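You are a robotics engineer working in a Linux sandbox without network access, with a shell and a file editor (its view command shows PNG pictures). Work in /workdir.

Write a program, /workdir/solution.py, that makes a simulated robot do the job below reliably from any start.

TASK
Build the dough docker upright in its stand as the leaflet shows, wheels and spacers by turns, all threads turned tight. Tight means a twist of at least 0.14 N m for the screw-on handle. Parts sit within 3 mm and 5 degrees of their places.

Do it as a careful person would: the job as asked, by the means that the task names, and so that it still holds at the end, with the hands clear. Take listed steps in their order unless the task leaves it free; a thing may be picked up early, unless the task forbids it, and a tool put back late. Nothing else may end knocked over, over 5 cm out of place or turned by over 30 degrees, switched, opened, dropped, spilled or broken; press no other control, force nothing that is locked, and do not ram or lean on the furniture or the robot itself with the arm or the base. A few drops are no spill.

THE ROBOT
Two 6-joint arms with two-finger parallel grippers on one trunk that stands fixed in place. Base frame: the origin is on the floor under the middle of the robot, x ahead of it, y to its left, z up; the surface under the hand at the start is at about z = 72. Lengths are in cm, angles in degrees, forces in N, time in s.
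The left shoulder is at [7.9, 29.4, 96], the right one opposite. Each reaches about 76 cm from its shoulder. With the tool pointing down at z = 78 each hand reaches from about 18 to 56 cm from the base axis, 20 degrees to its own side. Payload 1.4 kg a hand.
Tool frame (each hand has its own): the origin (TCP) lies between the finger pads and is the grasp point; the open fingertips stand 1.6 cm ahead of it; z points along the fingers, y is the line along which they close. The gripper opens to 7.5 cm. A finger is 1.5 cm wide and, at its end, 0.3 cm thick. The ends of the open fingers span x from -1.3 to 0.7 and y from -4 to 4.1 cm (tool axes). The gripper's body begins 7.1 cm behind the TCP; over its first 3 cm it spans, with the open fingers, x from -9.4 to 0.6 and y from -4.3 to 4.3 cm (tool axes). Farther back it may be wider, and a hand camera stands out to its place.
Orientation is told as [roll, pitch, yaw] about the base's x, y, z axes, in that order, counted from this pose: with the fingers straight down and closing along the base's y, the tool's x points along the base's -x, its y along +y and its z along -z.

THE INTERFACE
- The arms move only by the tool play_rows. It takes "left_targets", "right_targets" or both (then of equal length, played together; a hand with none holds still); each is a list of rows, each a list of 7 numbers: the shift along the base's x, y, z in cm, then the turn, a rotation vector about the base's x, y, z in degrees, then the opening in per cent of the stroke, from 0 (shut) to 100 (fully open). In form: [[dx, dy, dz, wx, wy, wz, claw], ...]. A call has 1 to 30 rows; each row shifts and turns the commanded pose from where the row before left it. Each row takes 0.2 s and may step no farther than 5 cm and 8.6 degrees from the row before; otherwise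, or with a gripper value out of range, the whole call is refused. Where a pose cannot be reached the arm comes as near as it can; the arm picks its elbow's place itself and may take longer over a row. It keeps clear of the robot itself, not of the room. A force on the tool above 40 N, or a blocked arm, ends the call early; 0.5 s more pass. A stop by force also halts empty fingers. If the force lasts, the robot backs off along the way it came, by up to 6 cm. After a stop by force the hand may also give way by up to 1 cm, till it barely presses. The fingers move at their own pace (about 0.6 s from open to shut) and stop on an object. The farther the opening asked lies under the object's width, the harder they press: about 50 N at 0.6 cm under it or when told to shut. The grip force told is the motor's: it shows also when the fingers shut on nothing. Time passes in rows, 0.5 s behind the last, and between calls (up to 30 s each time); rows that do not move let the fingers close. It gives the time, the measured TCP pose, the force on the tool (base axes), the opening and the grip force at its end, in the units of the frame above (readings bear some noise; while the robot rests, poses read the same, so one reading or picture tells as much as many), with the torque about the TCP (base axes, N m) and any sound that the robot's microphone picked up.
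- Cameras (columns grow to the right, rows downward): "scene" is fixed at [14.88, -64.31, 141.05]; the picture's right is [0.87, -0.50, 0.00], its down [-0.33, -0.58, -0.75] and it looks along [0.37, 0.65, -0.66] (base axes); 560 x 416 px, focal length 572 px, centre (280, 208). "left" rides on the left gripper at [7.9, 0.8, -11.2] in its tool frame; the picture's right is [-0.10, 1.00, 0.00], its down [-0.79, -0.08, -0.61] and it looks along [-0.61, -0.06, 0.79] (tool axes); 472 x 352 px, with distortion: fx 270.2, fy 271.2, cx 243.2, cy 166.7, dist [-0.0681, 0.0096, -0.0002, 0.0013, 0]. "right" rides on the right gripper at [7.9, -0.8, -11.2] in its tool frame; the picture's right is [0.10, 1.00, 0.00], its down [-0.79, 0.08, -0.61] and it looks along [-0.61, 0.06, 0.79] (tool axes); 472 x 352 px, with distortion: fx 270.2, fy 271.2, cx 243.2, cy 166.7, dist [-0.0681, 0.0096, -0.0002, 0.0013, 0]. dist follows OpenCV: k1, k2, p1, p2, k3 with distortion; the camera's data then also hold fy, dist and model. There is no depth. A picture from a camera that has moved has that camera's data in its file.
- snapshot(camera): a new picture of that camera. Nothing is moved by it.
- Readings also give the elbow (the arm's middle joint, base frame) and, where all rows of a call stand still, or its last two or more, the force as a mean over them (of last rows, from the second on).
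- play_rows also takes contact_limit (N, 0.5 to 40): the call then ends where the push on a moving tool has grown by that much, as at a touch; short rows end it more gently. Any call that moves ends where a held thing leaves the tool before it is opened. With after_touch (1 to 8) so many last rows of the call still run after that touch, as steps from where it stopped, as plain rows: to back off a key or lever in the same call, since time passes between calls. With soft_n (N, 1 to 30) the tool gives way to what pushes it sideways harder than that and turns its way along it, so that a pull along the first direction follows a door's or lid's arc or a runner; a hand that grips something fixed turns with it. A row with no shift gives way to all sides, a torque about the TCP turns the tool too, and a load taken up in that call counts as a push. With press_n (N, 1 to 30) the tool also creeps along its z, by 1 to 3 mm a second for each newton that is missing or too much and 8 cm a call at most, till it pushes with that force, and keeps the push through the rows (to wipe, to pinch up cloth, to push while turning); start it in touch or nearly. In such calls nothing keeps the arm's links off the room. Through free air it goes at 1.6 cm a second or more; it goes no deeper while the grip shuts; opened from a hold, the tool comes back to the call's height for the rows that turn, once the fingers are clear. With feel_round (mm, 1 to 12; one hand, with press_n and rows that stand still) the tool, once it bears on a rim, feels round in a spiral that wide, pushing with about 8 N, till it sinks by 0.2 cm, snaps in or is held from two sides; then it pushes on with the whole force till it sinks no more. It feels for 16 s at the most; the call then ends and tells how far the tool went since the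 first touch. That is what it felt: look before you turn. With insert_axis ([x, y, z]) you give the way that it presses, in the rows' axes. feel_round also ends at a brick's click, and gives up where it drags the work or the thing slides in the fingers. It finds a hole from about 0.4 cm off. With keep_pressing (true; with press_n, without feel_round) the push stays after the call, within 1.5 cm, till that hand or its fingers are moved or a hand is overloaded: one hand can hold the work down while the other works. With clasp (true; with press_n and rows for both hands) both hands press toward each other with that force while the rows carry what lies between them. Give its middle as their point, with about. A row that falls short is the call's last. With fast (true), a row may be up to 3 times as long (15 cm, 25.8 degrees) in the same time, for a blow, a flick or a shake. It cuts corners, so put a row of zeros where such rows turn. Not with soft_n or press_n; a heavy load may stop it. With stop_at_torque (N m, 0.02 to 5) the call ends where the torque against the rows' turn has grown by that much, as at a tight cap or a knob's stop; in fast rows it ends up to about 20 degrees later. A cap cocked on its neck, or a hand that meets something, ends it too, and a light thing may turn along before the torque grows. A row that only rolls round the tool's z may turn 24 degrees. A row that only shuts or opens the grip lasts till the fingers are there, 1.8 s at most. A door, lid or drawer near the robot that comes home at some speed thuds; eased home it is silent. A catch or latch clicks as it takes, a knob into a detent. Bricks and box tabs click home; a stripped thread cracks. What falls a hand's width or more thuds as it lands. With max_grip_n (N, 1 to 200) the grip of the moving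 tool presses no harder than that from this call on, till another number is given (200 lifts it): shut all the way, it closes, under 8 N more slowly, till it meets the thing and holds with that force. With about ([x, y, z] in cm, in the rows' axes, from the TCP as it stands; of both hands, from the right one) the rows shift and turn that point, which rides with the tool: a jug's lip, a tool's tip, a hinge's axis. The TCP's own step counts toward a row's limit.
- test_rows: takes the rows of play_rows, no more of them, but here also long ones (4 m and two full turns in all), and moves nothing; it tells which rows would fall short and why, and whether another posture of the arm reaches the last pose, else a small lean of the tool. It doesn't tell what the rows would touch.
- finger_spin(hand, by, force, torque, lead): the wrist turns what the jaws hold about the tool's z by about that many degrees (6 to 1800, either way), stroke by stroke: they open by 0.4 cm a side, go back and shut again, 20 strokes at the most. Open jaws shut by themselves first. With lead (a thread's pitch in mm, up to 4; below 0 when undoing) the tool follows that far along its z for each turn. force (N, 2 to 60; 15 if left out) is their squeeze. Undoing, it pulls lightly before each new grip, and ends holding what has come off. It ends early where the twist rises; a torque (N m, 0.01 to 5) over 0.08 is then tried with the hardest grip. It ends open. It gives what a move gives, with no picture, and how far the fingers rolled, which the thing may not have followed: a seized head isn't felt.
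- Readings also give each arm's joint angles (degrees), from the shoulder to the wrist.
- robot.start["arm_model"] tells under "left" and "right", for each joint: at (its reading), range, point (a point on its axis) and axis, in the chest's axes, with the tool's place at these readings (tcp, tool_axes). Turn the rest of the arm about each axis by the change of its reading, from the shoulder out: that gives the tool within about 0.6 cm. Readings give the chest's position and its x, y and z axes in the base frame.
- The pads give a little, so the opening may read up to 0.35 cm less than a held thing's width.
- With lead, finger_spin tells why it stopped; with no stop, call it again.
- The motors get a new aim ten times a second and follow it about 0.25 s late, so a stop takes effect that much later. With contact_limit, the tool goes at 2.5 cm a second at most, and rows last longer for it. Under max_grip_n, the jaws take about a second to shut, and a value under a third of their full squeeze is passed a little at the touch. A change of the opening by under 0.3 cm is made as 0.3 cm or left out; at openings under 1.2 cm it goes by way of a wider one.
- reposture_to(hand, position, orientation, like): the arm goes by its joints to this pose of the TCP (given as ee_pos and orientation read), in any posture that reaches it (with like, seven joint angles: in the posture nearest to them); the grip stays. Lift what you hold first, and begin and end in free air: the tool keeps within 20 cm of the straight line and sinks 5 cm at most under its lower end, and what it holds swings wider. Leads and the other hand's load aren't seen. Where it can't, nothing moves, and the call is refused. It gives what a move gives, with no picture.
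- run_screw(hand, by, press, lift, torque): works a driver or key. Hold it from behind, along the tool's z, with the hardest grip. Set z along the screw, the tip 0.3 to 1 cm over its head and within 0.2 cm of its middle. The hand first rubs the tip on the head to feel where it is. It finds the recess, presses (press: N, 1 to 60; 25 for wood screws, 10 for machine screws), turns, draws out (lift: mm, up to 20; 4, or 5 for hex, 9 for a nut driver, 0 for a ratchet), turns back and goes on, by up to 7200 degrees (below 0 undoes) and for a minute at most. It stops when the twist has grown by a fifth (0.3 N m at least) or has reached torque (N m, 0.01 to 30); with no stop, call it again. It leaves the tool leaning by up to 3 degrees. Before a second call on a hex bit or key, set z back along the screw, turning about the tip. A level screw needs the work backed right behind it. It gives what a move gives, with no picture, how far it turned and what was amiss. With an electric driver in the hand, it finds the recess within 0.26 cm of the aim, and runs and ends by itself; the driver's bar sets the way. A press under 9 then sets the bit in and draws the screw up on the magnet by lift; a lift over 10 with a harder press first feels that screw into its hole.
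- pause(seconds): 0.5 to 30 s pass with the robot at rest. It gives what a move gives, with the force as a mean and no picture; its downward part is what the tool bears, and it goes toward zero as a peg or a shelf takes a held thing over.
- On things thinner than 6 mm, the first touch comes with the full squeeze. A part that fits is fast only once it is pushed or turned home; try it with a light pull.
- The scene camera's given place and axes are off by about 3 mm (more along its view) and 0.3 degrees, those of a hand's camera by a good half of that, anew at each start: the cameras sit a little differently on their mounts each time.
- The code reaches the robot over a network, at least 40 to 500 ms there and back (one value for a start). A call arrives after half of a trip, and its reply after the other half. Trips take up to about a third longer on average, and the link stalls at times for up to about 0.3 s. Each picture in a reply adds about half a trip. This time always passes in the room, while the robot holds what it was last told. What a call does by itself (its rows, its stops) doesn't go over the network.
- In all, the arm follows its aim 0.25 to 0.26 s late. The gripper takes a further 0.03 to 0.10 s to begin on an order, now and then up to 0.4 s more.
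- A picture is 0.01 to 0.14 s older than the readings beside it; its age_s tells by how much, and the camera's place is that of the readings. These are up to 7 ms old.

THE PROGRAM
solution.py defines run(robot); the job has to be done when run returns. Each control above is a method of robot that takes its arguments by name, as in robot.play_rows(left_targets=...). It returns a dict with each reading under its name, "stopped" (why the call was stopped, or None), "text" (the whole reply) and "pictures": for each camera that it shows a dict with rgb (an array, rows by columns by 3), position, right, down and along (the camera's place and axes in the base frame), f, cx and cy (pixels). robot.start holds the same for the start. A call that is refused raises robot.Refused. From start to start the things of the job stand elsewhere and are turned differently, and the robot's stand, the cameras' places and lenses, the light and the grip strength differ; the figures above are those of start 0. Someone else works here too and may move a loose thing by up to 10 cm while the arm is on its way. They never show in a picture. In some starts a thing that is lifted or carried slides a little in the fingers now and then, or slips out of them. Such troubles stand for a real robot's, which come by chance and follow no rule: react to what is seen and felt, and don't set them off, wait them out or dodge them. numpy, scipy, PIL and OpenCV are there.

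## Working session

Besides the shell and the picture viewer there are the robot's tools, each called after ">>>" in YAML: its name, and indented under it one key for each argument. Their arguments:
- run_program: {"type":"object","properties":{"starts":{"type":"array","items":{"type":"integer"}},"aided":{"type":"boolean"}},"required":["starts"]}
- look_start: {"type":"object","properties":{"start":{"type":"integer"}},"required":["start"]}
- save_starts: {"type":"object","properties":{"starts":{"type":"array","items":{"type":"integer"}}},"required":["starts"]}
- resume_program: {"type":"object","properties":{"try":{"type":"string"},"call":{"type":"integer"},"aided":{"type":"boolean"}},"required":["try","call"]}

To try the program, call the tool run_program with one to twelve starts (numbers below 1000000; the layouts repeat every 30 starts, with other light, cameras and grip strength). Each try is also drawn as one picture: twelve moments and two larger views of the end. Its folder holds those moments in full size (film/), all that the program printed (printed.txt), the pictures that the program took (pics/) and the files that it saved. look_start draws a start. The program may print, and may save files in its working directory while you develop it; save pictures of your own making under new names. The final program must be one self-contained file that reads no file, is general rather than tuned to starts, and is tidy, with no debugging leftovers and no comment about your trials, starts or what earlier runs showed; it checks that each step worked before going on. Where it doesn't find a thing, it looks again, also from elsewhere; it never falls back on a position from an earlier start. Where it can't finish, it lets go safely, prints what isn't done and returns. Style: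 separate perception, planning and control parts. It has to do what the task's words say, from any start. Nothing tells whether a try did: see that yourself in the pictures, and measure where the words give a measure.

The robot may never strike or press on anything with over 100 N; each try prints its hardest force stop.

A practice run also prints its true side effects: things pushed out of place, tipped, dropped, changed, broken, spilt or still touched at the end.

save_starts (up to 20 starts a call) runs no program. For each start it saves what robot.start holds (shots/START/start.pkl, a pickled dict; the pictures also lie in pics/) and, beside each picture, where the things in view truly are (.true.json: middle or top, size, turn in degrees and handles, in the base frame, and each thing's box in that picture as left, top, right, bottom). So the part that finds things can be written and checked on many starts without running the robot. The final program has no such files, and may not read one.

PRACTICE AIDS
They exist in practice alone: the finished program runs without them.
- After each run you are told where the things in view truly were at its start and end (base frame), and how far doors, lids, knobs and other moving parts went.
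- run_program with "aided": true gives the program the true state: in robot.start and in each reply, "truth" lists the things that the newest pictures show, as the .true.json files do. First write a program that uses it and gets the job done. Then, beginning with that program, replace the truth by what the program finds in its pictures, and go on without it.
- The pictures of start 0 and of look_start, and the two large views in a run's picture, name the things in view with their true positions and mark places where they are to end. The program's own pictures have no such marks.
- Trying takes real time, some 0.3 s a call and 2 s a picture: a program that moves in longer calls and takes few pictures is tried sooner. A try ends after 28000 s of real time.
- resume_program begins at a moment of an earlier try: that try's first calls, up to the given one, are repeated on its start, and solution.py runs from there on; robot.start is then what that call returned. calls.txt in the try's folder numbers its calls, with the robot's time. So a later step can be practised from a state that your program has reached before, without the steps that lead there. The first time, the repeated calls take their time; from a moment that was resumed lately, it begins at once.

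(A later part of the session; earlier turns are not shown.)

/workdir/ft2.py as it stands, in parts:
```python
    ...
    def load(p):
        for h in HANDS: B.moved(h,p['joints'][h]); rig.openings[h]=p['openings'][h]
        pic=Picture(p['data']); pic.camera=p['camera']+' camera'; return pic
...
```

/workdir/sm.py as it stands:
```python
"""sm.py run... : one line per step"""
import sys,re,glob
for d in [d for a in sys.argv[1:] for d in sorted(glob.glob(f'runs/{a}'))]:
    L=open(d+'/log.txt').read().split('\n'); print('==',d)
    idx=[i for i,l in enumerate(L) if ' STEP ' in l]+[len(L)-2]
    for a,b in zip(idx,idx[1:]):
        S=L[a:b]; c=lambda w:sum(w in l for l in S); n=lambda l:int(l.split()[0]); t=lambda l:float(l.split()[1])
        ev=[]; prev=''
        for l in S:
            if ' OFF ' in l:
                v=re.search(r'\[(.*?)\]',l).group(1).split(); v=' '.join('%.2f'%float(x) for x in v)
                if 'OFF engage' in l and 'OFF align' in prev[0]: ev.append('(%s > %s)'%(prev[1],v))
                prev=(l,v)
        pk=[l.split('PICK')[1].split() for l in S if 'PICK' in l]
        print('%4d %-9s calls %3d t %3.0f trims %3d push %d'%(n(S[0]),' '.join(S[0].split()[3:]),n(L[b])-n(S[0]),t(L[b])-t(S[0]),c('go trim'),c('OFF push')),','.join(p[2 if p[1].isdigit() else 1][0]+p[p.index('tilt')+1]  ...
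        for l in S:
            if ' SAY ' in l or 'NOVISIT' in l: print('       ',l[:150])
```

```bash
cd /workdir && cat src/d_edges.py && cat tr.py rp.py ov.py
```

```text
# ======================================================================================
# Perception, part 1: fitting known shapes to the edges in pictures.
# ======================================================================================

# The direction in RGB in which each material differs from what usually lies behind it.
TINTS = {'plain': (0, 0, 0), 'red': (1, -0.5, -0.5), 'blue': (-0.7, -0.1, 0.8),
         'wood': (0.8, 0.1, -0.7), 'yellow': (0, 1, -1), 'white': (1, 1, 1), 'dark': (-1, -1, -1), 'slate': (-1, -0.1, 0.5)}


class Shape:
    """Convex solids, and the rims of holes in their faces, as sampled edge points."""

    def __init__(self, solids, holes=(), spacing=0.15, above=-np.inf):
        self.solids = list(solids)
        lines = []
        for index, solid in enumerate(self.solids):
            for a, b, first, second in solid.edges() if solid.material else ():
                crease = solid.creases and first @ second < 0.6
                lines.append((a, b, first, second, crease, index, solid.material))
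        for outline, face in holes:
            rim = carry(face, lift(outline, 0))
            for a, b in zip(rim, np.roll(rim, -1, axis=0)):
                lines.append((a, b, face[:3, 2], face[:3, 2], True, -1, 'plain'))
        samples = []
        for a, b, first, second, crease, index, material in lines:
            length = np.linalg.norm(b - a)
            count = max(1, round(length / spacing))
            rest = [*unit(b - a), *first, *second, *unit(TINTS[material]), crease, index, length / count]
            samples += [[*(a + (b - a) * (k + 0.5) / count), *rest] for k in range(count)]
        samples = np.array([sample for sample in samples if sample[2] > above])
        self.points, self.tangents, self.first, self.second, self.tints = np.split(samples[:, :15], 5, axis=1)
        self.crease, self.owner, self.length = samples[:, 15] > 0, samples[:, 16], samples[:, 17]

    def untinted(self):
        shape = copy.copy(self)
        shape.tints = 0 * self.tints
        return shape

    def visible(self, eye):
        """The indices of the edge points seen from eye, and which of them are on the outline."""
        sight = eye - self.points
        a, b = (self.first * sight).sum(1), (self.second * sight).sum(1)
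        outline = (a > 0) != (b > 0)
        steep = np.minimum(a, b) > 0.06 * np.linalg.norm(sight, axis=1)
        index = np.flatnonzero(outline | (steep & self.crease))
        starts = self.points[index] + 0.03 * unit(sight[index])
        seen = np.ones(len(index), bool)
        for k, solid in enumerate(self.solids):
            seen &= (self.owner[index] == k) | ~solid.hides(starts, eye, -0.005)
        return index[seen], outline[index[seen]]


class Picture:
    """One camera picture. Points are given in the camera's axes: right, down, along."""

    PAD = 80

    def __init__(self, data):
        self.rgb = np.asarray(data['rgb'], np.float32)
        self.size = np.array(self.rgb.shape[1::-1])
        self.focal = np.array([data['f'], data.get('fy', data['f'])], float)
        self.centre = np.array([data['cx'], data['cy']], float) - 0.5
        self.distortion = np.array(data.get('dist', np.zeros(5)), float)
        self.pose = pose(data['position'], square_up(np.transpose([data['right'], data['down'], data['along']])))
        smooth = cv2.GaussianBlur(self.rgb, (0, 0), 0.6)
        self.slopes = [cv2.Scharr(smooth, cv2.CV_32F, *d) / 32 for d in ((1, 0), (0, 1))]
        self.level = cv2.GaussianBlur(self.rgb.mean(2), (0, 0), 3) + 40
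        self.fields = {}

    def project(self, points):
        x, y = np.moveaxis(points[..., :2] / np.maximum(points[..., 2:], 0.5), -1, 0)
        k1, k2, p1, p2, k3 = self.distortion
        r2 = np.minimum(x * x + y * y, 2.0)
        gain = 1 + r2 * (k1 + r2 * (k2 + r2 * k3))
        bent = [x * gain + 2 * p1 * x * y + p2 * (r2 + 2 * x * x), y * gain + p1 * (r2 + 2 * y * y) + 2 * p2 * x * y]
        return np.stack(bent, axis=-1) * self.focal + self.centre

    def flow(self, place, points):
        """How the pixels of a shape's points move for each of the six ways to nudge the shape."""
        moved = np.array([carry(place @ nudge(1e-3 * way), points) for way in np.eye(6)])
        return np.moveaxis(self.project(moved) - self.project(carry(place, points)), 0, -1) / 1e-3

    def ray(self, pixel):
        ray = np.append((pixel - self.centre) / self.focal, 1.0)
        for _ in range(6):
            ray[:2] += (pixel - self.project(ray)) / self.focal
        return unit(ray)

    def shows(self, points, blockers=(), border=2.0):
        """Which points are in the picture and not behind a blocker (solids, their place, a margin)."""
        pixels = self.project(points)
        seen = (points[:, 2] > 2) & np.all((pixels > border) & (pixels < self.size - 1 - border), axis=1)
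        for solids, place, margin in blockers:
            back = inverse(place)
            local, eye = carry(back, points), back[:3, 3]
            rays = unit(local - eye)
            for solid in solids:
                toward = solid.middle - eye
                near = seen & (toward @ toward - (rays @ toward) ** 2 < (solid.radius + 2 * margin) ** 2)
                if near.any():
                    seen[near] = ~solid.hides(local[near], eye, margin)
        return seen

    @staticmethod
    def read(image, pixels):
        grid = np.asarray(pixels, np.float32)
        return cv2.remap(image, grid[..., 0], grid[..., 1], cv2.INTER_CUBIC, borderMode=cv2.BORDER_REPLICATE)

    def field(self, sector, tint):
        """The edge quality everywhere for one of 16 normals, a little widened, less its local mean."""
        key = (sector if any(tint) else sector % 8, tint)
        if key not in self.fields:
            normal = np.float32([np.cos(sector * np.pi / 8), np.sin(sector * np.pi / 8)])
            quality = cv2.GaussianBlur(edge_quality(*self.slopes, self.level, normal, np.float32(tint))[0], (0, 0), 0.8)
            self.fields[key] = np.pad(quality - 0.5 * cv2.blur(quality, (15, 15)), self.PAD)
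        return self.fields[key]


def edge_quality(right, down, level, normals, tints):
    """How much colour slopes look like an edge with this outward normal, and their size across it."""
    across = right * normals[..., :1] + down * normals[..., 1:]
    ones = np.ones(3, np.float32)
    power = (across * across) @ ones
    size = np.sqrt(power) + 1e-6
    aligned = power / ((right * right + down * down) @ ones + 1e-6)
    contrast = power / (power + (0.04 * level) ** 2)
    polarity = 1 - 0.7 * np.clip(4 * ((across * tints) @ ones) / size, 0, 1)
    return contrast * aligned ** 2 * polarity, size


class Outline:
    """The edges of a shape as they appear in a picture from a given place (shape to camera)."""

    def __init__(self, picture, shape, place, blockers=(), most=400):
        index, outer = shape.visible(inverse(place)[:3, 3])
        seen = picture.shows(carry(place, shape.points[index]), blockers)
        self.share = shape.length[index[seen]].sum() / (shape.length[index].sum() + 1e-9)
        step = max(1, int(np.ceil(seen.sum() / most)))
        index, outer = index[seen][::step], outer[seen][::step]
        self.picture, self.points, self.owner = picture, shape.points[index], shape.owner[index]
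        self.pixels = picture.project(carry(place, self.points))
        along = picture.project(carry(place, self.points + 0.01 * shape.tangents[index])) - self.pixels
        outward = shape.first[index] + shape.second[index]
        outward = picture.project(carry(place, self.points + 0.01 * outward)) - self.pixels
        normals = unit(along[:, ::-1] * [1, -1])
        self.normals = normals * np.where((normals * outward).sum(1, keepdims=True) < 0, -1, 1)
        self.tints = shape.tints[index] * outer[:, None]
        self.weights = np.minimum(np.linalg.norm(along, axis=1) * 100 * shape.length[index] * step, 3.0)
        self.length = float(self.weights.sum())

    def find_edges(self, reach):
        """Along each normal: the offsets of the edges in the picture, and their quality."""
        offsets = np.arange(-np.ceil(reach) - 0.5, np.ceil(reach) + 0.75, 0.5)
        pixels = self.pixels[:, None] + offsets[:, None] * self.normals[:, None]
        right, down, level = (Picture.read(image, pixels) for image in (*self.picture.slopes, self.picture.level))
        quality, size = edge_quality(right, down, level, self.normals[:, None], self.tints[:, None])
        before, here, after = size[:, :-2], size[:, 1:-1], size[:, 2:]
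        peak = (here >= before) & (here > after)
        fine = 0.25 * (after - before) / np.maximum(2 * here - before - after, 1e-6)
        strongest = ndimage.maximum_filter1d(here, 13, axis=1)
        return offsets[1:-1] + np.clip(fine, -0.25, 0.25), quality[:, 1:-1] * peak * np.sqrt(here / strongest)

    def support(self):
        """The share of the outline that lies on edges of the picture."""
        if not self.length:
            return 0.0
        offsets, quality = self.find_edges(3)
        met = (np.minimum(1.6 * quality, 1) * np.exp(-0.5 * (offsets / 0.9) ** 2)).max(axis=1)
        return float(met @ self.weights / self.length)

    def slide(self, reach):
        """The mean edge quality under the outline for each shift of up to reach pixels."""
        total = np.zeros((2 * reach + 1,) * 2, np.float32)
        corners = np.round(self.pixels).astype(int) + Picture.PAD - reach
        sectors = np.round(np.arctan2(self.normals[:, 1], self.normals[:, 0]) * 8 / np.pi).astype(int) % 16
        for (x, y), sector, tint, weight in zip(corners, sectors, self.tints, self.weights):
            total += weight * self.picture.field(sector, tuple(tint))[y:y + len(total), x:x + len(total)]
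        return total / (self.length + 1e-9)


class Match:
    """A shape laid on its edges in a picture, from an expected place and that place's covariance.

    nudge: how the shape lies off the expected place. covariance: what doubt is left about that.
    support: the share of its outline that the picture bears out. surprise: how unlikely the nudge was.
    """

    SHORTEST = 25

    def __init__(self, picture, shape, place, covariance, blockers=()):
        self.picture, self.shape, self.place, self.blockers = picture, shape, place, blockers
        self.prior, self.stiffness = covariance, np.linalg.inv(covariance)
        self.nudge, self.covariance, self.support, self.surprise = np.zeros(6), covariance, 0.0, 0.0
        self.outline = self.outline_at(self.nudge)
        best = -1.0
        for start in self.starts() if self.outline.length >= self.SHORTEST else ():
            six, left, outline = self.refine(start)
            support, surprise = outline.support(), six @ self.stiffness @ six
            if outline.length >= self.SHORTEST and support - 0.004 * surprise > best:
                best = support - 0.004 * surprise
                self.nudge, self.covariance, self.outline = six, left, outline
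                self.support, self.surprise = support, surprise

    @property
    def score(self):
        return self.support - 0.004 * self.surprise

    def outline_at(self, six, most=400):
        return Outline(self.picture, self.shape, self.place @ nudge(six), self.blockers, most)

    def starts(self):
        """The likeliest nudges from a coarse search over shifts and the two main changes of outline."""
        flow = self.picture.flow(self.place, self.outline.points)
        slope = flow.mean(0)
        scatter = slope @ self.prior @ slope.T
        gain = self.prior @ slope.T @ np.linalg.inv(scatter)
        reach = min(Picture.PAD, int(3.5 * np.sqrt(np.linalg.eigvalsh(scatter)[-1])) + 1)
        root = (np.eye(6) - gain @ slope) @ np.linalg.cholesky(self.prior)
        across = np.einsum('ni,nij->nj', self.outline.normals, flow) @ root
        _, sizes, ways = np.linalg.svd(across / np.sqrt(len(across)), full_matrices=False)
        counts = np.minimum(sizes[:2] * 1.1, [4, 2]).astype(int)
        if reach <= 4 and not counts.any():
            return [np.zeros(6)]
        shifts = np.stack(np.meshgrid(*[np.arange(-reach, reach + 1)] * 2), axis=-1)
        unlikely = ((shifts @ np.linalg.inv(scatter + np.eye(2))) * shifts).sum(-1)
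        found = []
        for steps in itertools.product(*(np.arange(-n, n + 1) * 2.5 / (n + 0.5) for n in counts)):
            six = root @ (steps @ ways[:2])
            outline = self.outline_at(six, 120)
            scores = outline.slide(reach) * min(1.0, 1.5 * outline.share / self.outline.share)
            scores -= 0.004 * (unlikely + np.square(steps).sum())
            for at in map(tuple, np.argwhere(scores >= np.maximum(ndimage.maximum_filter(scores, 7), 0.7 * scores.max()))):
                found.append((scores[at], six + gain @ shifts[at]))
        found.sort(key=lambda entry: -entry[0])
        return [six for score, six in found[:3] if score >= 0.7 * found[0][0]]

    def refine(self, six):
        normal = self.stiffness
        for width in (2.5, 1.8, 1.2, 0.8, 0.6, 0.6):
            outline = self.outline_at(six)
            if outline.length < self.SHORTEST:
                break
            targets, quality = outline.find_edges(2.5 * width + 1)
            slope = np.einsum('ni,nij->nj', outline.normals, self.picture.flow(self.place @ nudge(six), outline.points))
            weights, step = outline.weights / (4 * width ** 2), np.zeros(6)
            for _ in range(6):
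                share = quality * np.exp(-0.5 * ((targets - (slope @ step)[:, None]) / width) ** 2)
                share /= share.sum(1, keepdims=True) + 0.15
                normal = (slope.T * (weights * share.sum(1))) @ slope + self.stiffness
                step = np.linalg.solve(normal, slope.T @ (weights * (share * targets).sum(1)) - self.stiffness @ six)
            six = nudge_of(nudge(six) @ nudge(step))
        return six, np.linalg.inv(normal), self.outline_at(six)
import pickle,sys
start,P=pickle.load(open(f'/workdir/runs/{sys.argv[1]}/pics.pkl','rb')); lo,hi=int(sys.argv[2]),int(sys.argv[3]); last=None
for p in P:
    if lo<=p['n']<=hi and p['truth']:
        t=' '.join('%s %s y%d t%d;'%(x['name'].split()[-1],x['centre'],x['yaw'],x['tilt']) for x in p['truth'] if any(w in x['name'] for w in sys.argv[4:]))
        if t!=last: print(p['n'],p['camera'],t)
        last=t
"""replay helpers: eyes_at(run,p) gives (eyes,picture) with the belief as it was before that picture"""
exec(open('ov.py').read().split("if __name__")[0])
import types
NAMED={'STAND':STAND,'BOARD':BOARD,'WHEEL':WHEEL,'SPACER':SPACER,'SPINDLE':SPINDLE,'HANDLE':HANDLE,'HOLDER':HOLDER,'PEG':PEG}
_SM=functools.lru_cache(None)(spindle_model)
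def eyes_at(start,p):
    rig=Rig(types.SimpleNamespace(start=start)); eyes=Eyes(rig); st=pickle.loads(p['belief']); B=rig.belief
    B.__dict__.update(st['d']); B.covariance=np.float64(B.covariance); B.models={n:NAMED[k] if k in NAMED else _SM(k) for n,k in st['models'].items()}
    rig.openings.update(p['openings']); pic=Picture({**p['data'],'rgb':cv2.imread(p['file'])[:,:,::-1]}); pic.camera=p['camera']+' camera'
    return eyes,pic
def true_in(p,word): return [x for x in p['truth'] or () if x['name'].endswith(word)]
"""ov.py run call... : overlays of the pictures taken at these calls -> v/a.png"""
exec(open('dbg.py').read())
import sys,glob
def load_run(run):
    d='runs/'+run; start,P=pickle.load(open(d+'/pics.pkl','rb'))
    F=sorted([f for f in glob.glob(d+'/pics/*.png') if int(f.split('/')[-1].split('_')[0])>0],key=lambda f:int(f.split('/')[-1].split('_')[0]))
    if len(F)!=len(P): print('files',len(F),'pics',len(P))
    for p,f in zip(P[::-1],F[::-1]) if len(F)>len(P) else zip(P,F): p['file']=f
    return start,P
def rgb_of(run,p): return cv2.imread(p['file'])
if __name__=='__main__':
    run=sys.argv[1]; start,P=load_run(run); P={p['n']:p for p in P}; ims=[]; args=sys.argv[2:]; crop='c' in args; raw='r' in args
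    for n in [int(a) for a in args if a.isdigit()]:
        p=P[n]; sc=4 if crop else 1.35; im=cv2.resize(rgb_of(run,p),None,fx=sc,fy=sc,interpolation=cv2.INTER_CUBIC)
        for name,px,ok in [] if raw else p['marks']:
            for u in np.float32(px): cv2.circle(im,tuple(np.round(((u+.5)*sc-.5)*16).astype(int)),10 if crop else 5,(0,255,0) if ok else (0,0,255),-1,cv2.LINE_AA,4)
        if crop:
            c=np.float32(p['marks'][-1][1]).mean(0) if 'f' not in args else np.float32(p['marks'][0][1]).mean(0); im=cv2.getRectSubPix(im,(640,480),tuple(float(v) for v in c*sc))
        ims.append(im)
    mont(ims,'v/a.png',2,1,[a for a in args if a.isdigit()])
```

```bash
cd /workdir && cp -r src src_v4 && cat g1.py && python3 sm.py '025_start68' | cut -c1-220
```

```text
exec(open('dbg.py').read())
import re
out,am,chest=pickle.load(open('runs/026_start0/t.pkl','rb')); K={h:Kinematics(am[h],chest) for h in HANDS}
D=[]; why=collections.Counter()
for h,q,T,claw,t in out:
    m=re.search(r"short: row ([\d, ]+) \(row (\d): ([^;]*); short by ([\d.]+) cm and ([\d.]+)",t)
    key='ok' if 'every row' in t else (m.group(1),m.group(3)[:28]) if m else t[:80]; why[key]+=1
    if key=='ok': D.append((h,q,T,claw,0,0))
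    elif m and m.group(1)=='2' and 'body' in m.group(3): D.append((h,q,T,claw,float(m.group(4)),float(m.group(5))))
def parts(h,q,T,claw):
    G=gripper_at(h,claw*.075); sk=K[h].skeleton(q); line=lambda a,b:a+(b-a)*np.linspace(0,1,12)[:,None]
    return dict(fing=carry(T,G.finger_skin),body=carry(T,G.body[0].skin(1)),motor=carry(T,G.body[1].skin(1)),brk=carry(T,G.body[2].skin(1)),cam=carry(T,G.body[3].skin(.7)),upper=line(sk[0],sk[1])[4:],fore=line(sk[1],sk[2]),wrist=sk[3:])
if __name__=='__main__':
    print(why)
    y=np.array([d[4]+d[5]>0 for d in D]); R=[]
    for d in D:
        P=parts(*d[:4]); R.append([[b.distance(p).min() for b in OWN_BODY] for p in P.values()])
    R=np.array(R); pickle.dump(R,open('g1.pkl','wb'))
    for i,n in enumerate(P): print('%6s'%n,'ok poses: least distances to plinth, trunk, bases:',np.sort(R[~y,i],axis=0)[[0,5]].T.round(1).tolist())
== runs/025_start68
  30 spindle 0 calls 109 t 177 trims  25 push 1 r20 
          46  100.1 SAY the spindle and its seat cannot be seen together.
          51  115.0 SAY the spindle and its seat cannot be seen together.
 139 wheel 0   calls  41 t  61 trims   7 push 2 l31 
 180 spacer 1  calls  49 t  63 trims  13 push 2 r31 
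 229 wheel 2   calls  38 t  57 trims   4 push 2 l31 
 267 spacer 3  calls  38 t  55 trims   6 push 2 r31 
 305 wheel 4   calls  36 t  56 trims   4 push 2 l31 
 341 spacer 5  calls  39 t  60 trims   6 push 2 r31 
 380 wheel 6   calls  38 t  59 trims   6 push 2 l31 
 418 spacer 7  calls  78 t 128 trims  20 push 2 l38,r38,l31,l38 
         420  672.7 SAY TEXT left hand out of reach, approached as far as the arm can: row 28 (row 28: the arm would meet the robot's body; short by 0.6 cm an
         424  677.3 SAY TEXT left hand out of reach, approached as far as the arm can: row 1 (row 1: the arm would meet the robot's body; short by 1.1 cm and 
         426  678.6 SAY TEXT left hand out of reach, approached as far as the arm can: row 1 (row 1: the arm would meet the robot's body; short by 1.8 cm and 
         427  679.8 SAY TEXT left hand out of reach, approached as far as the arm can: row 1 (row 1: the arm would meet the robot's body; short by 3.2 cm and 
         428  680.7 SAY TEXT left hand out of reach, approached as far as the arm can: row 1 (row 1: the arm would meet the robot's body; short by 3.3 cm and 
         429  681.7 SAY TEXT left hand out of reach, approached as far as the arm can: row 1 (row 1: the arm would meet the robot's body; short by 3.5 cm and 
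         430  682.6 SAY TEXT left hand out of reach, approached as far as the arm can: row 1 (row 1: the arm would meet the robot's body; short by 3.5 cm and 
         433  685.6 SAY the fingers did not get hold of the spacer.
         436  701.9 SAY TEXT right hand out of reach, approached as far as the arm can: row 25 (row 25: the arm would meet the robot's body; short by 1.2 cm a
         440  706.1 SAY TEXT right hand out of reach, approached as far as the arm can: row 1 (row 1: the arm would meet the robot's body; short by 0.4 cm and
         442  707.5 SAY TEXT right hand out of reach, approached as far as the arm can: row 1 (row 1: the arm would meet the robot's body; short by 1.5 cm and
         443  708.5 SAY TEXT right hand out of reach, approached as far as the arm can: row 1 (row 1: the arm would meet the robot's body; short by 1.9 cm and
         444  709.5 SAY TEXT right hand out of reach, approached as far as the arm can: row 1 (row 1: the arm would meet the robot's body; short by 2.0 cm and
         445  710.4 SAY TEXT right hand out of reach, approached as far as the arm can: row 1 (row 1: the arm would meet the robot's body; short by 2.0 cm and
         446  711.4 SAY TEXT right hand out of reach, approached as far as the arm can: row 1 (row 1: the arm would meet the robot's body; short by 2.1 cm and
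         449  714.4 SAY the fingers did not get hold of the spacer.
         452  730.1 SAY TEXT left hand out of reach, approached as far as the arm can: row 6 (row 6: the arm would meet the robot's body; short by 1.3 cm and 
         453  731.0 SAY TEXT left hand out of reach, approached as far as the arm can: row 1 (row 1: the arm would meet the robot's body; short by 1.7 cm and 
         453  731.0   NOVISIT left go
         453  731.0 SAY there is no free way to the spacer.
         460  741.2 SAY TEXT left hand out of reach, approached as far as the arm can: row 1 (row 1: the arm would meet the robot's body; short by 1.2 cm and 
         461  742.1 SAY TEXT left hand out of reach, approached as far as the arm can: row 1 (row 1: the arm would meet the robot's body; short by 1.0 cm and 
         462  743.0 SAY TEXT left hand out of reach, approached as far as the arm can: row 1 (row 1: the arm would meet the robot's body; short by 0.9 cm and 
         463  744.0 SAY TEXT left hand out of reach, approached as far as the arm can: row 1 (row 1: the arm would meet the robot's body; short by 1.0 cm and 
 496 wheel 8   calls  33 t  55 trims   3 push 1 l31 
 529 handle 9  calls 538 t 879 trims 134 push 0 r14 
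         765 1419.8 SAY the handle does not run down its thread.
         783 1442.5   NOVISIT left park
         784 1454.0 SAY the handle has no room to be turned.
         784 1454.0 SAY there is no free place for the handle.
         911 1578.0 SAY the handle does not go onto its seat.
         911 1578.0 SAY there is no free place for the handle.
        1065 1715.8 SAY the handle does not go onto its seat.
        1065 1715.8 SAY there is no free place for the handle.
        1065 1715.8 SAY Not done: the handle could not be fitted. Still to fit: handle.
        1065 1715.8 SAY there is no free place for the handle.
```

```bash
cd /workdir && awk '$1>=529 && $1<=600' runs/025_start68/log.txt | cut -c1-200 | head -130
```

```text
 529  844.8   go visit left [ 29.89  33.02 101.22] miss [-0.12  0.02  0.22] F [ 0.1 -0.3 -1.3] Tz 0.04 w 6.9
 529  844.8 STEP handle 9
 529  844.8 VIEWS handle
 529  844.8 PICK handle right cost 3.16 [ 32.64 -20.26  74.21] slope 0 tilt 14 
 530  847.9   go visit left [ 22.8   50.28 101.17] miss [-0.2   0.27  0.17] F [-0.6 -2.5 -1. ] Tz 0.0 w 6.9
 531  852.7   go visit right [ 32.87 -20.69  79.8 ] miss [ 0.01  0.04 -0.25] F [0.4 0.2 0.7] Tz -0.04 w 4.2
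 532  852.7    see right board 0 ok 0.98 len 267 share 0.30 surp 3 [-0.03  0.19 -0.14  0.01  0.12  0.64]
 532  852.7    see right board 1 ok 1.00 len 42 share 0.05 surp 1 [-0.02 -0.01 -0.14 -0.11  0.03  0.03]
 532  852.7    see right handle ok 0.83 len 370 share 1.00 surp 1 [-0.03 -0.04  0.04  0.06 -0.03 -0.09]
 533  854.6   go straight right [ 32.74 -20.61  78.37] miss [-0.11  0.12 -0.18] F [-0.1 -0.7  1.7] Tz 0.01 w 4.2
 534  855.8   go straight right [ 32.86 -20.54  76.47] miss [ 0.02  0.19 -0.08] F [-0.6  0.4  2.2] Tz 0.02 w 4.2
 535  855.8    see right handle ok 0.85 len 432 share 1.00 surp 1 [-0.04  0.    0.02 -0.   -0.23 -0.06]
 536  857.2   go straight right [ 33.06 -20.57  75.39] miss [0.22 0.16 0.04] F [-1.7 -0.7  1.9] Tz 0.02 w 4.2
 537  858.2   go trim right [ 32.86 -20.73  75.04] miss [ 0.04  0.01 -0.01] F [-0.9 -1.5  0.7] Tz 0.03 w 4.2
 538  858.2    see right handle ok 0.79 len 461 share 1.00 surp 1 [ 0.   -0.03 -0.02 -0.05 -0.23 -0.06]
 539  859.8   grip right True 2.33
 540  861.3   go straight right [ 32.78 -20.89  79.76] miss [-0.07 -0.14 -0.26] F [-0.3 -1.4 -3.6] Tz 0.06 w 2.33
 541  861.3    see right handle ok 0.79 len 297 share 0.70 surp 0 [-0.06  0.   -0.   -0.54 -0.53  0.22]
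 541  861.3 HELD handle [-0.08 -0.01 -0.05 -0.47  0.19 -0.35] [-0.81  0.11 -0.19  0.2   0.27 -3.39]
 541  861.3 PRESENT
 542  867.6   go visit right [ 30.03   0.58 100.72] miss [-0.01  0.24 -0.37] F [-0.3 -0.7 -0.2] Tz -0.06 w 2.33
 543  867.6    see right handle ok 0.73/0.73 len 292 share 0.69 surp 0 [-0.   -0.01 -0.05  0.04  0.93  0.45]
 543  867.6    see right spindle ok 0.74/0.78 len 67 share 0.09 surp 1 [ 0.01 -0.08  0.15 -0.13 -1.18 -0.03]
 544  874.2   go visit left [24.36  7.9  97.96] miss [-0.17 -0.05 -0.06] F [ 1.3  2.  -0.6] Tz -0.06 w 7.5
 545  874.2    see left spindle ok 0.73/0.73 len 191 share 0.45 surp 1 [ 0.04  0.14  0.04  0.6  -0.28 -2.87]
 545  874.2    see left handle ok 0.72/0.81 len 181 share 0.64 surp 2 [-0.09 -0.16 -0.46  0.1  -1.45 -1.63]
 545  874.2 ENGAGE
 546  876.0   go straight right [29.97  0.33 98.37] miss [-0.03  0.06 -0.23] F [-1.9  0.3 -0.6] Tz 0.0 w 2.33
 548  876.0    see left handle ok 0.77/0.79 len 260 share 0.89 surp 2 [-0.   -0.19 -0.6  -0.12 -1.63 -0.78]
 548  876.0    see left spindle ok 0.67/0.69 len 183 share 0.42 surp 1 [-0.02  0.08 -0.03  0.95 -0.47 -3.5 ]
 548  876.0    see right handle ok 0.73/0.73 len 286 share 0.68 surp 0 [0.01 0.   0.01 0.02 0.01 0.01]
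 548  876.0    see right spindle ok 0.65/0.72 len 95 share 0.13 surp 4 [-0.02 -0.03  0.04 -0.86 -2.68 -1.33]
 548  876.0  OFF keep_in_sight [0.18 0.38 0.26] tilt 1.0 yaw 27.3 [0.08 0.02 0.03]
 549  878.5   go trim right [30.4   0.43 98.64] miss [0.45 0.14 0.25] F [ 2.7  1.  -1.5] Tz 0.04 w 2.33
 550  879.4   go trim right [30.04  0.28 98.43] miss [ 0.08 -0.02  0.03] F [-1.  -1.   0.1] Tz -0.01 w 2.33
 551  880.4   go trim right [30.01  0.28 98.39] miss [ 0.05 -0.02 -0.1 ] F [-1.2 -0.1 -0.4] Tz 0.0 w 2.33
 552  881.4   go trim right [29.97  0.33 98.43] miss [ 0.02  0.04 -0.  ] F [-0.8 -0.1  0.2] Tz -0.01 w 2.33
 554  881.4    see left handle ok 0.76 len 245 share 0.86 surp 2 [-0.06  0.1  -0.01  0.29  0.12 -0.14]
 554  881.4    see left spindle ok 0.69/0.70 len 191 share 0.45 surp 1 [-0.    0.   -0.1   0.32 -0.44 -1.65]
 554  881.4    see right handle ok 0.75/0.74 len 294 share 0.70 surp 0 [-0.    0.    0.    0.03  0.12  0.  ]
 554  881.4    see right spindle ok 0.71/0.73 len 99 share 0.13 surp 2 [ 0.02 -0.03  0.09 -0.1   0.21  0.46]
 554  881.4  OFF keep_in_sight [-0.02  0.04  0.34] tilt 1.0 yaw -12.8 [0.06 0.02 0.02]
 555  884.4   go lower right [30.19  0.4  97.71] miss [0.24 0.11 0.35] F [-2.7  0.4 -1.7] Tz -0.03 w 2.33
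 557  884.4    see left handle ok 0.80 len 252 share 0.88 surp 6 [ 0.05 -0.12 -0.27 -0.03  0.05  0.11]
 557  884.4    see left spindle ok 0.76/0.77 len 164 share 0.38 surp 4 [-0.19 -0.11 -0.05  1.24 -0.07 -4.08]
 557  884.4    see right handle ok 0.75/0.76 len 244 share 0.60 surp 0 [-0.   -0.01 -0.03  0.16  0.93  0.91]
 557  884.4    see right spindle ok 0.61/0.66 len 83 share 0.11 surp 6 [ 0.05 -0.22 -0.1  -0.94  0.28  5.69]
 557  884.4  OFF engage [-0.05  0.01 -0.43] tilt 0.3 yaw -14.2 [0.07 0.02 0.03]
 558  891.5   go visit left [ 22.82  50.03 101.23] miss [-0.18  0.03  0.23] F [ 1.4 -0.6 -0.5] Tz 0.02 w 7.5
 559  896.1   go swing_to right [28.78  1.24 97.87] miss [-0.11  0.14  0.21] F [-0.7 -2.4  0.9] Tz 0.05 w 2.33
 561  901.1   go swing_to right [29.89  0.35 97.84] miss [-0.1   0.01  0.18] F [-4.7 -0.7 -0.9] Tz -0.04 w 5.53
 562  902.3   grip right True 2.35
 563  906.1   go swing_to right [28.83  1.28 98.01] miss [-0.06  0.18  0.38] F [ 0.1 -3.9  0. ] Tz 0.08 w 2.33
 565  911.0   go swing_to right [29.91  0.36 97.64] miss [-0.08  0.03  0.01] F [-3.6 -0.6 -1.2] Tz -0.04 w 5.53
 566  912.9   grip right True 2.35
 567  916.6   go swing_to right [28.86  1.32 97.77] miss [-0.03  0.22  0.16] F [ 0.7 -4.6 -0.3] Tz 0.08 w 2.33
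 569  921.6   go swing_to right [30.01  0.36 97.67] miss [0.02 0.03 0.07] F [-4.6  0.1 -0.4] Tz -0.04 w 5.53
 570  922.9   grip right True 2.35
 571  927.2   go swing_to right [28.85  1.25 98.  ] miss [-0.04  0.15  0.44] F [-0.5 -4.2  0. ] Tz 0.07 w 2.33
 573  932.2   go swing_to right [29.91  0.37 97.65] miss [-0.08  0.03  0.08] F [-3.1 -0.7 -2.5] Tz 0.03 w 5.53
 574  933.8   grip right True 2.35
 575  938.8   go swing_to right [28.9   1.28 97.78] miss [0.01 0.18 0.24] F [ 0.4 -0.3 -0.3] Tz 0.09 w 2.33
 577  944.0   go swing_to right [30.05  0.36 97.56] miss [0.06 0.03 0.02] F [-5.2 -0.4 -1.3] Tz 0.0 w 5.53
 578  945.4   grip right True 2.35
 579  949.5   go swing_to right [28.89  1.27 97.7 ] miss [0.   0.17 0.2 ] F [ 0.9 -2.8 -0.7] Tz 0.06 w 2.33
 581  954.5   go swing_to right [30.11  0.33 97.51] miss [0.12 0.   0.  ] F [-4.6  0.3 -0.5] Tz -0.02 w 5.53
 582  955.8   grip right True 2.35
 583  959.6   go swing_to right [28.78  1.28 97.63] miss [-0.11  0.18  0.15] F [-0.6 -3.8  0.6] Tz 0.07 w 2.33
 585  964.5   go swing_to right [29.98  0.36 97.52] miss [-0.01  0.03  0.04] F [-4.  -0.6 -1.5] Tz -0.04 w 5.53
 586  965.8   grip right True 2.35
 587  970.4   go swing_to right [28.9   1.26 97.84] miss [0.01 0.16 0.4 ] F [ 0.4 -3.9  0.7] Tz 0.05 w 2.33
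 589  975.3   go swing_to right [29.99  0.29 97.44] miss [ 0.   -0.04 -0.01] F [-4.1 -0.3  0.1] Tz -0.06 w 5.53
 590  976.6   grip right True 2.35
 591  980.4   go swing_to right [28.87  1.26 97.59] miss [-0.01  0.16  0.18] F [ 0.  -4.5 -0.8] Tz 0.1 w 2.33
 593  985.6   go swing_to right [29.99  0.4  97.48] miss [0.   0.07 0.06] F [-5.5 -0.5 -1.2] Tz -0.06 w 5.53
 594  986.8   grip right True 2.35
 595  990.5   go swing_to right [28.8   1.3  97.56] miss [-0.08  0.2   0.17] F [-0.6 -4.1  0.3] Tz 0.05 w 2.33
 597  995.7   go swing_to right [30.    0.25 97.35] miss [ 0.01 -0.08 -0.03] F [-3.4 -1.1 -0.9] Tz -0.05 w 5.53
 598  997.0   grip right True 2.35
 599 1001.2   go swing_to right [28.88  1.34 97.5 ] miss [-0.    0.24  0.15] F [ 0.2 -5.3  0.2] Tz 0.09 w 2.33
```

```bash
cd /workdir && awk '$1>=640 && $1<=830' runs/025_start68/log.txt | grep -v 'swing_to\|grip right' | cut -c1-200 | head -90; python3 tr.py 025_start68 540 800 handle spindle stand | cut -c1-200 | head -30
```

```text
 655 1143.3 TEXT stopped in row 3 (right hand): the torque grew by the amount asked; the commanded pose is now the measured one
 656 1144.9 RESISTS
 657 1148.2 TEXT stopped in row 7 (right hand): the torque grew by the amount asked; the commanded pose is now the measured one
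 658 1149.8   go resists right [29.66  0.57 97.  ] miss [0.01 0.13 0.02] F [ 0.6 -0.2  0. ] Tz 0.21 w 2.35
 658 1149.8 TIGHTEN True 24
 659 1155.6   go visit left [24.45  7.98 98.07] miss [-0.1  -0.12  0.05] F [1.9 0.5 1. ] Tz -0.08 w 7.5
 660 1155.6    see left spindle ok 0.78 len 139 share 0.33 surp 1 [ 0.13  0.05 -0.15  0.48 -1.86 -1.04]
 660 1155.6    see left handle ok 0.69/0.71 len 228 share 0.80 surp 2 [-0.23  0.04 -0.36 -3.25 -2.08  4.46]
 662 1155.6    see left handle ok 0.69/0.71 len 237 share 0.86 surp 2 [ 0.04 -0.06  0.12 -1.45 -3.37  4.  ]
 662 1155.6    see left spindle ok 0.78 len 150 share 0.36 surp 3 [-0.14  0.   -0.03  0.52 -0.35 -2.32]
 662 1155.6    see right handle ok 0.61/0.69 len 180 share 0.49 surp 2 [ 0.07 -0.02  0.23 -1.53 -4.18 -0.53]
 662 1155.6    see right spindle ok 0.87 len 106 share 0.14 surp 11 [-0.07  0.27  0.02 -1.18  1.39 -2.42]
 662 1155.6    see left handle ok 0.71/0.71 len 237 share 0.86 surp 1 [ 0.04 -0.06  0.13 -1.95 -3.56  4.17]
 662 1155.6    see left spindle ok 0.78 len 150 share 0.36 surp 1 [-0.08  0.   -0.06  0.46 -0.29 -0.23]
 662 1155.6    see right handle ok 0.63 len 192 share 0.51 surp 6 [-0.02 -0.12  0.02 -0.61 -0.37 -1.92]
 662 1155.6    see right spindle NO 0.40 len 101 share 0.14 surp 7 [ 0.08  0.06  0.08 -0.99  0.64 -1.22]
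 662 1155.6  OFF screw_handle [ 0.82  0.87 -0.87] tilt 5.0 yaw -35.3 [0.21 0.22 0.06]
 663 1163.3   go visit left [ 22.98  50.05 101.  ] miss [-0.02  0.05 -0.  ] F [ 0.5 -1.2  0.3] Tz -0.03 w 7.5
 663 1163.3 UNDO
 765 1419.8   go straight right [ 30.12  -0.64 100.74] miss [-0.04 -0.1  -0.24] F [ 0.   1.4 -2.8] Tz 0.04 w 2.33
 765 1419.8 SAY the handle does not run down its thread.
 765 1419.8 PRESENT
 766 1421.0   go visit right [ 30.19  -0.57 101.09] miss [ 0.08 -0.03  0.11] F [4.  0.4 0.7] Tz 0.02 w 2.33
 767 1421.0    see right handle ok 0.57/0.62 len 243 share 0.56 surp 2 [-0.07  0.08 -0.33 -3.34  3.23 -2.51]
 767 1421.0    see right spindle ok 0.56/0.57 len 69 share 0.09 surp 2 [-0.01  0.18  0.23 -0.92 -1.58 -0.17]
 769 1431.3   go visit left [26.2   4.46 95.68] miss [ 0.25  0.11 -0.31] F [-2.3  2.3 -0.2] Tz 0.02 w 7.5
 770 1431.3    see left spindle ok 0.74/0.75 len 190 share 0.33 surp 2 [-0.11 -0.1   0.2  -1.5   1.26 -6.  ]
 770 1431.3    see left handle ok 0.72/0.75 len 198 share 0.60 surp 1 [-0.1  -0.08  0.1   1.26  2.82 -2.94]
 770 1431.3 ENGAGE
 771 1433.2   go straight right [29.89  0.15 98.33] miss [ 0.18 -0.19 -0.06] F [ 0.  -1.8  2.5] Tz 0.02 w 2.33
 772 1434.2   go trim right [29.62  0.29 98.  ] miss [-0.12 -0.04 -0.32] F [0.4 0.  0.1] Tz 0.0 w 2.33
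 773 1435.2   go trim right [29.66  0.34 98.32] miss [-0.04  0.   -0.01] F [ 2.5  1.2 -1.2] Tz -0.01 w 2.33
 774 1436.1   go trim right [29.75  0.33 98.29] miss [ 0.03 -0.    0.  ] F [ 2.  -0.1 -1. ] Tz 0.01 w 2.33
 776 1436.1    see left handle ok 0.67/0.68 len 258 share 0.71 surp 2 [ 0.   -0.24 -0.04  3.59  1.21 -1.54]
 776 1436.1    see left spindle ok 0.72/0.73 len 190 share 0.32 surp 1 [-0.11 -0.1   0.01 -0.57  0.6   5.57]
 776 1436.1    see right handle ok 0.63/0.63 len 248 share 0.57 surp 1 [-0.01  0.03  0.05 -2.79  0.04 -0.21]
 776 1436.1    see right spindle ok 0.73/0.72 len 105 share 0.14 surp 2 [ 0.01 -0.15  0.07  0.32 -0.27 -1.74]
 776 1436.1  OFF keep_in_sight [0.04 0.09 0.38] tilt 0.6 yaw 20.9 [0.05 0.04 0.02]
 777 1438.5   go trim right [29.79  0.36 98.09] miss [ 0.01  0.03 -0.11] F [-1.  -0.2 -1.5] Tz 0.0 w 2.33
 778 1439.4   go trim right [29.79  0.34 98.25] miss [ 0.05  0.01 -0.02] F [ 1.2  0.4 -1.4] Tz 0.06 w 2.33
 780 1439.4    see left handle ok 0.66/0.68 len 252 share 0.69 surp 1 [-0.02 -0.15 -0.07  3.22  1.03 -1.28]
 780 1439.4    see left spindle ok 0.71/0.72 len 190 share 0.32 surp 1 [-0.06 -0.04 -0.01 -0.68  0.37  4.22]
 780 1439.4    see right handle ok 0.62/0.62 len 247 share 0.57 surp 0 [ 0.    0.01  0.   -2.03  0.11 -0.01]
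 780 1439.4    see right spindle ok 0.76/0.77 len 105 share 0.14 surp 1 [-0.01  0.01  0.05  0.33 -0.14 -0.89]
 780 1439.4  OFF keep_in_sight [0.01 0.06 0.41] tilt 1.1 yaw -10.7 [0.04 0.03 0.02]
 781 1442.5   go lower right [29.95  0.47 97.42] miss [0.21 0.1  0.27] F [ 0.  -0.6  0.4] Tz 0.0 w 2.33
 783 1442.5    see left handle ok 0.68/0.71 len 231 share 0.75 surp 3 [-0.07 -0.06 -0.01  5.23  0.31 -1.32]
 783 1442.5    see left spindle ok 0.71/0.71 len 168 share 0.28 surp 1 [ 0.07 -0.07  0.   -0.55 -0.08  0.82]
 783 1442.5    see right handle ok 0.59/0.61 len 209 share 0.49 surp 0 [-0.02  0.01  0.04 -1.02 -0.86  0.17]
 783 1442.5    see right spindle ok 0.80 len 127 share 0.17 surp 7 [ 0.11 -0.04  0.02  0.25 -0.21 -2.07]
 783 1442.5  OFF engage [ 0.13 -0.01 -0.38] tilt 1.3 yaw 35.9 [0.05 0.04 0.02]
 783 1442.5   NOVISIT left park
 784 1454.0   go straight right [29.94  0.2  99.72] miss [ 0.03 -0.   -1.14] F [-0.7  1.7 -6. ] Tz -0.07 w 2.33
 784 1454.0 SAY the handle has no room to be turned.
 784 1454.0 LAY_DOWN right handle
 784 1454.0 SAY there is no free place for the handle.
 784 1454.0 PRESENT
 786 1468.7   go visit left [ 23.06  45.76 101.26] miss [ 0.06 -0.24  0.26] F [-1.3 -2.  -3.1] Tz -0.01 w 7.5
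 787 1469.8   go visit right [ 29.86   0.22 100.8 ] miss [-0.02  0.02 -0.06] F [ 3.7  0.  -0.5] Tz 0.04 w 2.33
 788 1469.8    see right handle ok 0.60/0.81 len 155 share 0.44 surp 2 [-0.19  0.03  0.39  0.84 -5.45  2.65]
 788 1469.8    see right spindle ok 0.62/0.65 len 61 share 0.08 surp 2 [-0.05 -0.09  0.09  0.13 -1.65 -0.89]
 789 1476.2   go visit left [24.36  7.83 97.94] miss [-0.19 -0.06 -0.05] F [ 2.3 -0.5  1.3] Tz -0.04 w 7.5
 790 1476.2    see left spindle ok 0.73/0.73 len 192 share 0.44 surp 2 [-0.3   0.24  0.03  0.17  0.39 -3.99]
 790 1476.2    see left handle ok 0.68/0.71 len 141 share 0.53 surp 2 [-0.07  0.07 -0.1  -0.2   2.04 -4.3 ]
 790 1476.2 ENGAGE
 791 1477.8   go straight right [29.93  0.31 98.42] miss [0.06 0.06 0.04] F [ 0.8 -2.1  1.3] Tz 0.03 w 2.33
 792 1478.8   go trim right [29.9   0.27 98.23] miss [ 0.05  0.01 -0.1 ] F [2.4 0.2 0.3] Tz 0.04 w 2.33
 794 1478.8    see left handle ok 0.70/0.72 len 239 share 0.87 surp 4 [-0.04  0.12  0.31 -4.91 -2.11  2.98]
 794 1478.8    see left spindle ok 0.63/0.64 len 191 share 0.45 surp 1 [-0.04 -0.   -0.03  0.23 -0.18  8.31]
 794 1478.8    see right handle ok 0.58/0.65 len 173 share 0.48 surp 5 [-0.21 -0.13  0.55  2.72 -4.75  1.05]
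 794 1478.8    see right spindle ok 0.69/0.67 len 104 share 0.14 surp 2 [0.03 0.05 0.05 0.16 0.01 1.34]
 794 1478.8  OFF keep_in_sight [0.04 0.04 0.41] tilt 0.9 yaw 25.6 [0.06 0.03 0.02]
 796 1478.8    see left handle ok 0.69/0.74 len 237 share 0.86 surp 4 [ 0.    0.11  0.15 -5.39 -2.69  3.08]
 796 1478.8    see left spindle ok 0.67/0.67 len 189 share 0.44 surp 2 [-0.1  -0.03 -0.06  0.16 -0.03  7.12]
 796 1478.8    see right handle ok 0.58/0.63 len 171 share 0.48 surp 5 [-0.19 -0.15  0.46  3.82 -4.75  0.95]
 796 1478.8    see right spindle ok 0.72/0.71 len 104 share 0.14 surp 1 [0.04 0.06 0.01 0.14 0.   0.54]
 796 1478.8  OFF keep_in_sight [0.03 0.05 0.41] tilt 0.8 yaw 29.8 [0.05 0.02 0.02]
 797 1483.0   go lower right [29.98  0.39 97.43] miss [0.15 0.1  0.3 ] F [ 2.1 -0.6 -0.8] Tz 0.03 w 2.33
 799 1483.0    see left handle ok 0.68/0.70 len 238 share 0.86 surp 4 [-0.06  0.17  0.18 -3.35 -4.38  5.17]
 799 1483.0    see left spindle ok 0.68/0.69 len 170 share 0.40 surp 1 [-0.09 -0.04 -0.09 -0.02  0.12 -0.51]
 799 1483.0    see right handle ok 0.61/0.76 len 152 share 0.43 surp 2 [-0.15  0.06  0.51  0.33 -3.6   1.36]
 799 1483.0    see right spindle ok 0.72/0.75 len 135 share 0.18 surp 0 [ 0.02 -0.01 -0.02 -0.06  0.63  3.05]
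 799 1483.0    see left handle ok 0.70/0.70 len 244 share 0.87 surp 3 [-0.06  0.22  0.22 -4.61 -5.    5.58]
 799 1483.0    see left spindle ok 0.69/0.68 len 168 share 0.40 surp 1 [-0.12 -0.09 -0.01 -0.01  0.16 -0.54]
 799 1483.0    see right handle ok 0.51 len 134 share 0.39 surp 2 [-0.08  0.02 -0.05 -0.11  0.43 -0.86]
 799 1483.0    see right spindle ok 0.72 len 132 share 0.17 surp 5 [-0.01  0.14 -0.11  0.46 -0.16 -5.25]
 799 1483.0  OFF engage [ 0.48  0.49 -0.23] tilt 4.8 yaw -35.8 [0.09 0.05 0.03]
 800 1485.5   go straight right [29.68  0.05 97.96] miss [-0.47  0.13 -0.83] F [-0.3  0.4 -4.6] Tz 0.04 w 2.33
 802 1485.5    see left handle ok 0.69/0.74 len 235 share 0.86 surp 5 [ 0.51  0.07  0.2  -6.71 -3.38 -0.05]
 802 1485.5    see left spindle ok 0.69/0.69 len 183 share 0.42 surp 1 [-0.08  0.06 -0.04  0.73 -0.04  4.43]
541 right stand [29.3, 1.3, 74.6] y-95 t0; spindle [29.3, 1.3, 84.1] y-5 t0; handle [32.4, -19.9, 78.9] y29 t90;
543 right stand [29.3, 1.3, 74.6] y-95 t0; spindle [29.3, 1.3, 84.1] y-5 t0; handle [29.4, 1.7, 101.2] y-77 t2;
545 left stand [29.3, 1.3, 74.6] y-95 t0; spindle [29.3, 1.3, 84.1] y-5 t0; handle [29.3, 1.7, 101.1] y-77 t2;
547 left stand [29.3, 1.3, 74.6] y-95 t0; spindle [29.3, 1.3, 84.1] y-5 t0; handle [29.0, 1.5, 98.9] y-76 t2;
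553 left stand [29.3, 1.3, 74.6] y-95 t0; spindle [29.3, 1.3, 84.1] y-5 t0; handle [29.3, 1.3, 98.9] y-77 t2;
556 left stand [29.3, 1.3, 74.6] y-95 t0; spindle [29.4, 1.3, 84.1] y-5 t1; handle [29.5, 1.4, 98.2] y-77 t1;
660 left stand [29.2, 1.2, 74.6] y-97 t0; spindle [29.1, 1.3, 84.1] y-10 t0; handle [29.1, 1.3, 97.5] y-81 t0;
767 right stand [29.2, 1.2, 74.6] y-97 t0; spindle [29.1, 1.2, 84.1] y-7 t0; handle [29.6, 0.7, 101.6] y11 t5;
775 left stand [29.2, 1.2, 74.6] y-97 t0; spindle [29.1, 1.2, 84.1] y-7 t0; handle [29.0, 1.3, 99.0] y11 t1;
782 left stand [29.2, 1.2, 74.6] y-97 t0; spindle [29.1, 1.2, 84.1] y-9 t0; handle [29.1, 1.3, 98.2] y11 t0;
788 right stand [29.2, 1.2, 74.6] y-97 t0; spindle [29.1, 1.2, 84.1] y-7 t0; handle [29.1, 1.1, 101.5] y10 t1;
790 left stand [29.2, 1.2, 74.6] y-97 t0; spindle [29.1, 1.2, 84.1] y-7 t0; handle [29.0, 1.1, 101.5] y10 t1;
793 left stand [29.2, 1.2, 74.6] y-97 t0; spindle [29.1, 1.2, 84.1] y-7 t0; handle [29.1, 1.1, 99.0] y10 t0;
798 left stand [29.2, 1.2, 74.6] y-97 t0; spindle [29.2, 1.2, 84.1] y-7 t0; handle [29.2, 1.2, 98.2] y11 t0;
```

```bash
cd /workdir && python3 ov.py 025_start68 544 545 553 554 2>&1 | tail -1; python3 - <<'E'
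import pickle
start,P=pickle.load(open('runs/025_start68/pics.pkl','rb'))
print([(p['n'],p['camera'][0]) for p in P if 540<p['n']<800])
E
```

```text
KeyError: 544
[(541, 'r'), (543, 'r'), (545, 'l'), (547, 'l'), (548, 'r'), (553, 'l'), (554, 'r'), (556, 'l'), (557, 'r'), (660, 'l'), (661, 'l'), (662, 'r'), (767, 'r'), (770, 'l'), (775, 'l'), (776, 'r'), (779, 'l'), (780, 'r'), (782, 'l'), (783, 'r'), (788, 'r'), (790, 'l'), (793, 'l'), (794, 'r'), (795, 'l'), (796, 'r'), (798, 'l'), (799, 'r')]
```

```bash
cd /workdir && grep -H "OFF screw_handle\|TIGHTEN" runs/02[1-5]*/log.txt | cut -c6-150; grep -H -B1 -A0 "go visit.* 50\.\|NOVISIT" /dev/null; python3 ov.py 025_start68 660 662 553 554
```

```text
021_start1/log.txt: 944 1384.7 TIGHTEN True 23
021_start1/log.txt: 948 1389.5  OFF screw_handle [-0.02 -0.1  -1.  ] tilt 0.7 yaw -16.7 [0.07 0.08 0.05]
021_start14/log.txt: 995 1782.2 TIGHTEN True 23
021_start14/log.txt: 999 1787.3  OFF screw_handle [ 0.12  0.06 -1.14] tilt 1.3 yaw 2.0 [0.07 0.07 0.05]
021_start3/log.txt: 871 1267.9 TIGHTEN True 23
021_start3/log.txt: 875 1272.8  OFF screw_handle [ 0.09  0.01 -1.25] tilt 1.1 yaw 20.6 [0.07 0.06 0.05]
024_start35/log.txt: 775 1240.5 TIGHTEN True 24
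024_start35/log.txt: 779 1247.5  OFF screw_handle [ 0.09  0.38 -0.94] tilt 1.0 yaw 39.4 [0.08 0.13 0.09]
024_start36/log.txt:1403 1850.1 TIGHTEN True 24
024_start36/log.txt:1407 1855.4  OFF screw_handle [-0.07 -0.07 -1.13] tilt 1.8 yaw -17.3 [0.12 0.09 0.08]
024_start37/log.txt: 621 1205.8 TIGHTEN True 23
024_start37/log.txt: 625 1211.0  OFF screw_handle [ 0.16  0.17 -1.13] tilt 3.0 yaw -15.8 [0.12 0.11 0.08]
024_start43/log.txt: 729 1060.5 TIGHTEN True 24
024_start43/log.txt: 733 1067.6  OFF screw_handle [ 0.06  0.02 -1.03] tilt 0.2 yaw 41.8 [0.07 0.07 0.05]
025_start63/log.txt: 708  979.2 TIGHTEN True 24
025_start63/log.txt: 712  985.0  OFF screw_handle [-0.01 -0.01 -1.07] tilt 0.9 yaw -24.9 [0.04 0.05 0.03]
025_start64/log.txt: 744 1194.9 TIGHTEN True 24
025_start64/log.txt: 748 1201.1  OFF screw_handle [ 0.04  0.04 -1.18] tilt 1.2 yaw 11.7 [0.04 0.04 0.02]
025_start68/log.txt: 658 1149.8 TIGHTEN True 24
025_start68/log.txt: 662 1155.6  OFF screw_handle [ 0.82  0.87 -0.87] tilt 5.0 yaw -35.3 [0.21 0.22 0.06]
025_start70/log.txt: 728 1083.4 TIGHTEN True 24
025_start70/log.txt: 733 1091.2  OFF screw_handle [ 0.05  0.   -1.08] tilt 0.5 yaw -40.9 [0.03 0.04 0.02]
025_start80/log.txt: 765 1103.4 TIGHTEN True 24
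025_start80/log.txt: 769 1108.7  OFF screw_handle [-0.11 -0.07 -1.24] tilt 2.0 yaw 11.7 [0.05 0.04 0.03]
025_start84/log.txt: 571 1096.2 TIGHTEN True 23
025_start84/log.txt: 577 1106.0  OFF screw_handle [ 1.11 -0.19 -0.92] tilt 4.4 yaw 2.5 [0.1  0.21 0.05]
025_start87/log.txt: 645 1032.8 TIGHTEN True 24
025_start87/log.txt: 650 1040.9  OFF screw_handle [-0.03 -0.03 -1.06] tilt 1.6 yaw 8.9 [0.04 0.03 0.02]
```

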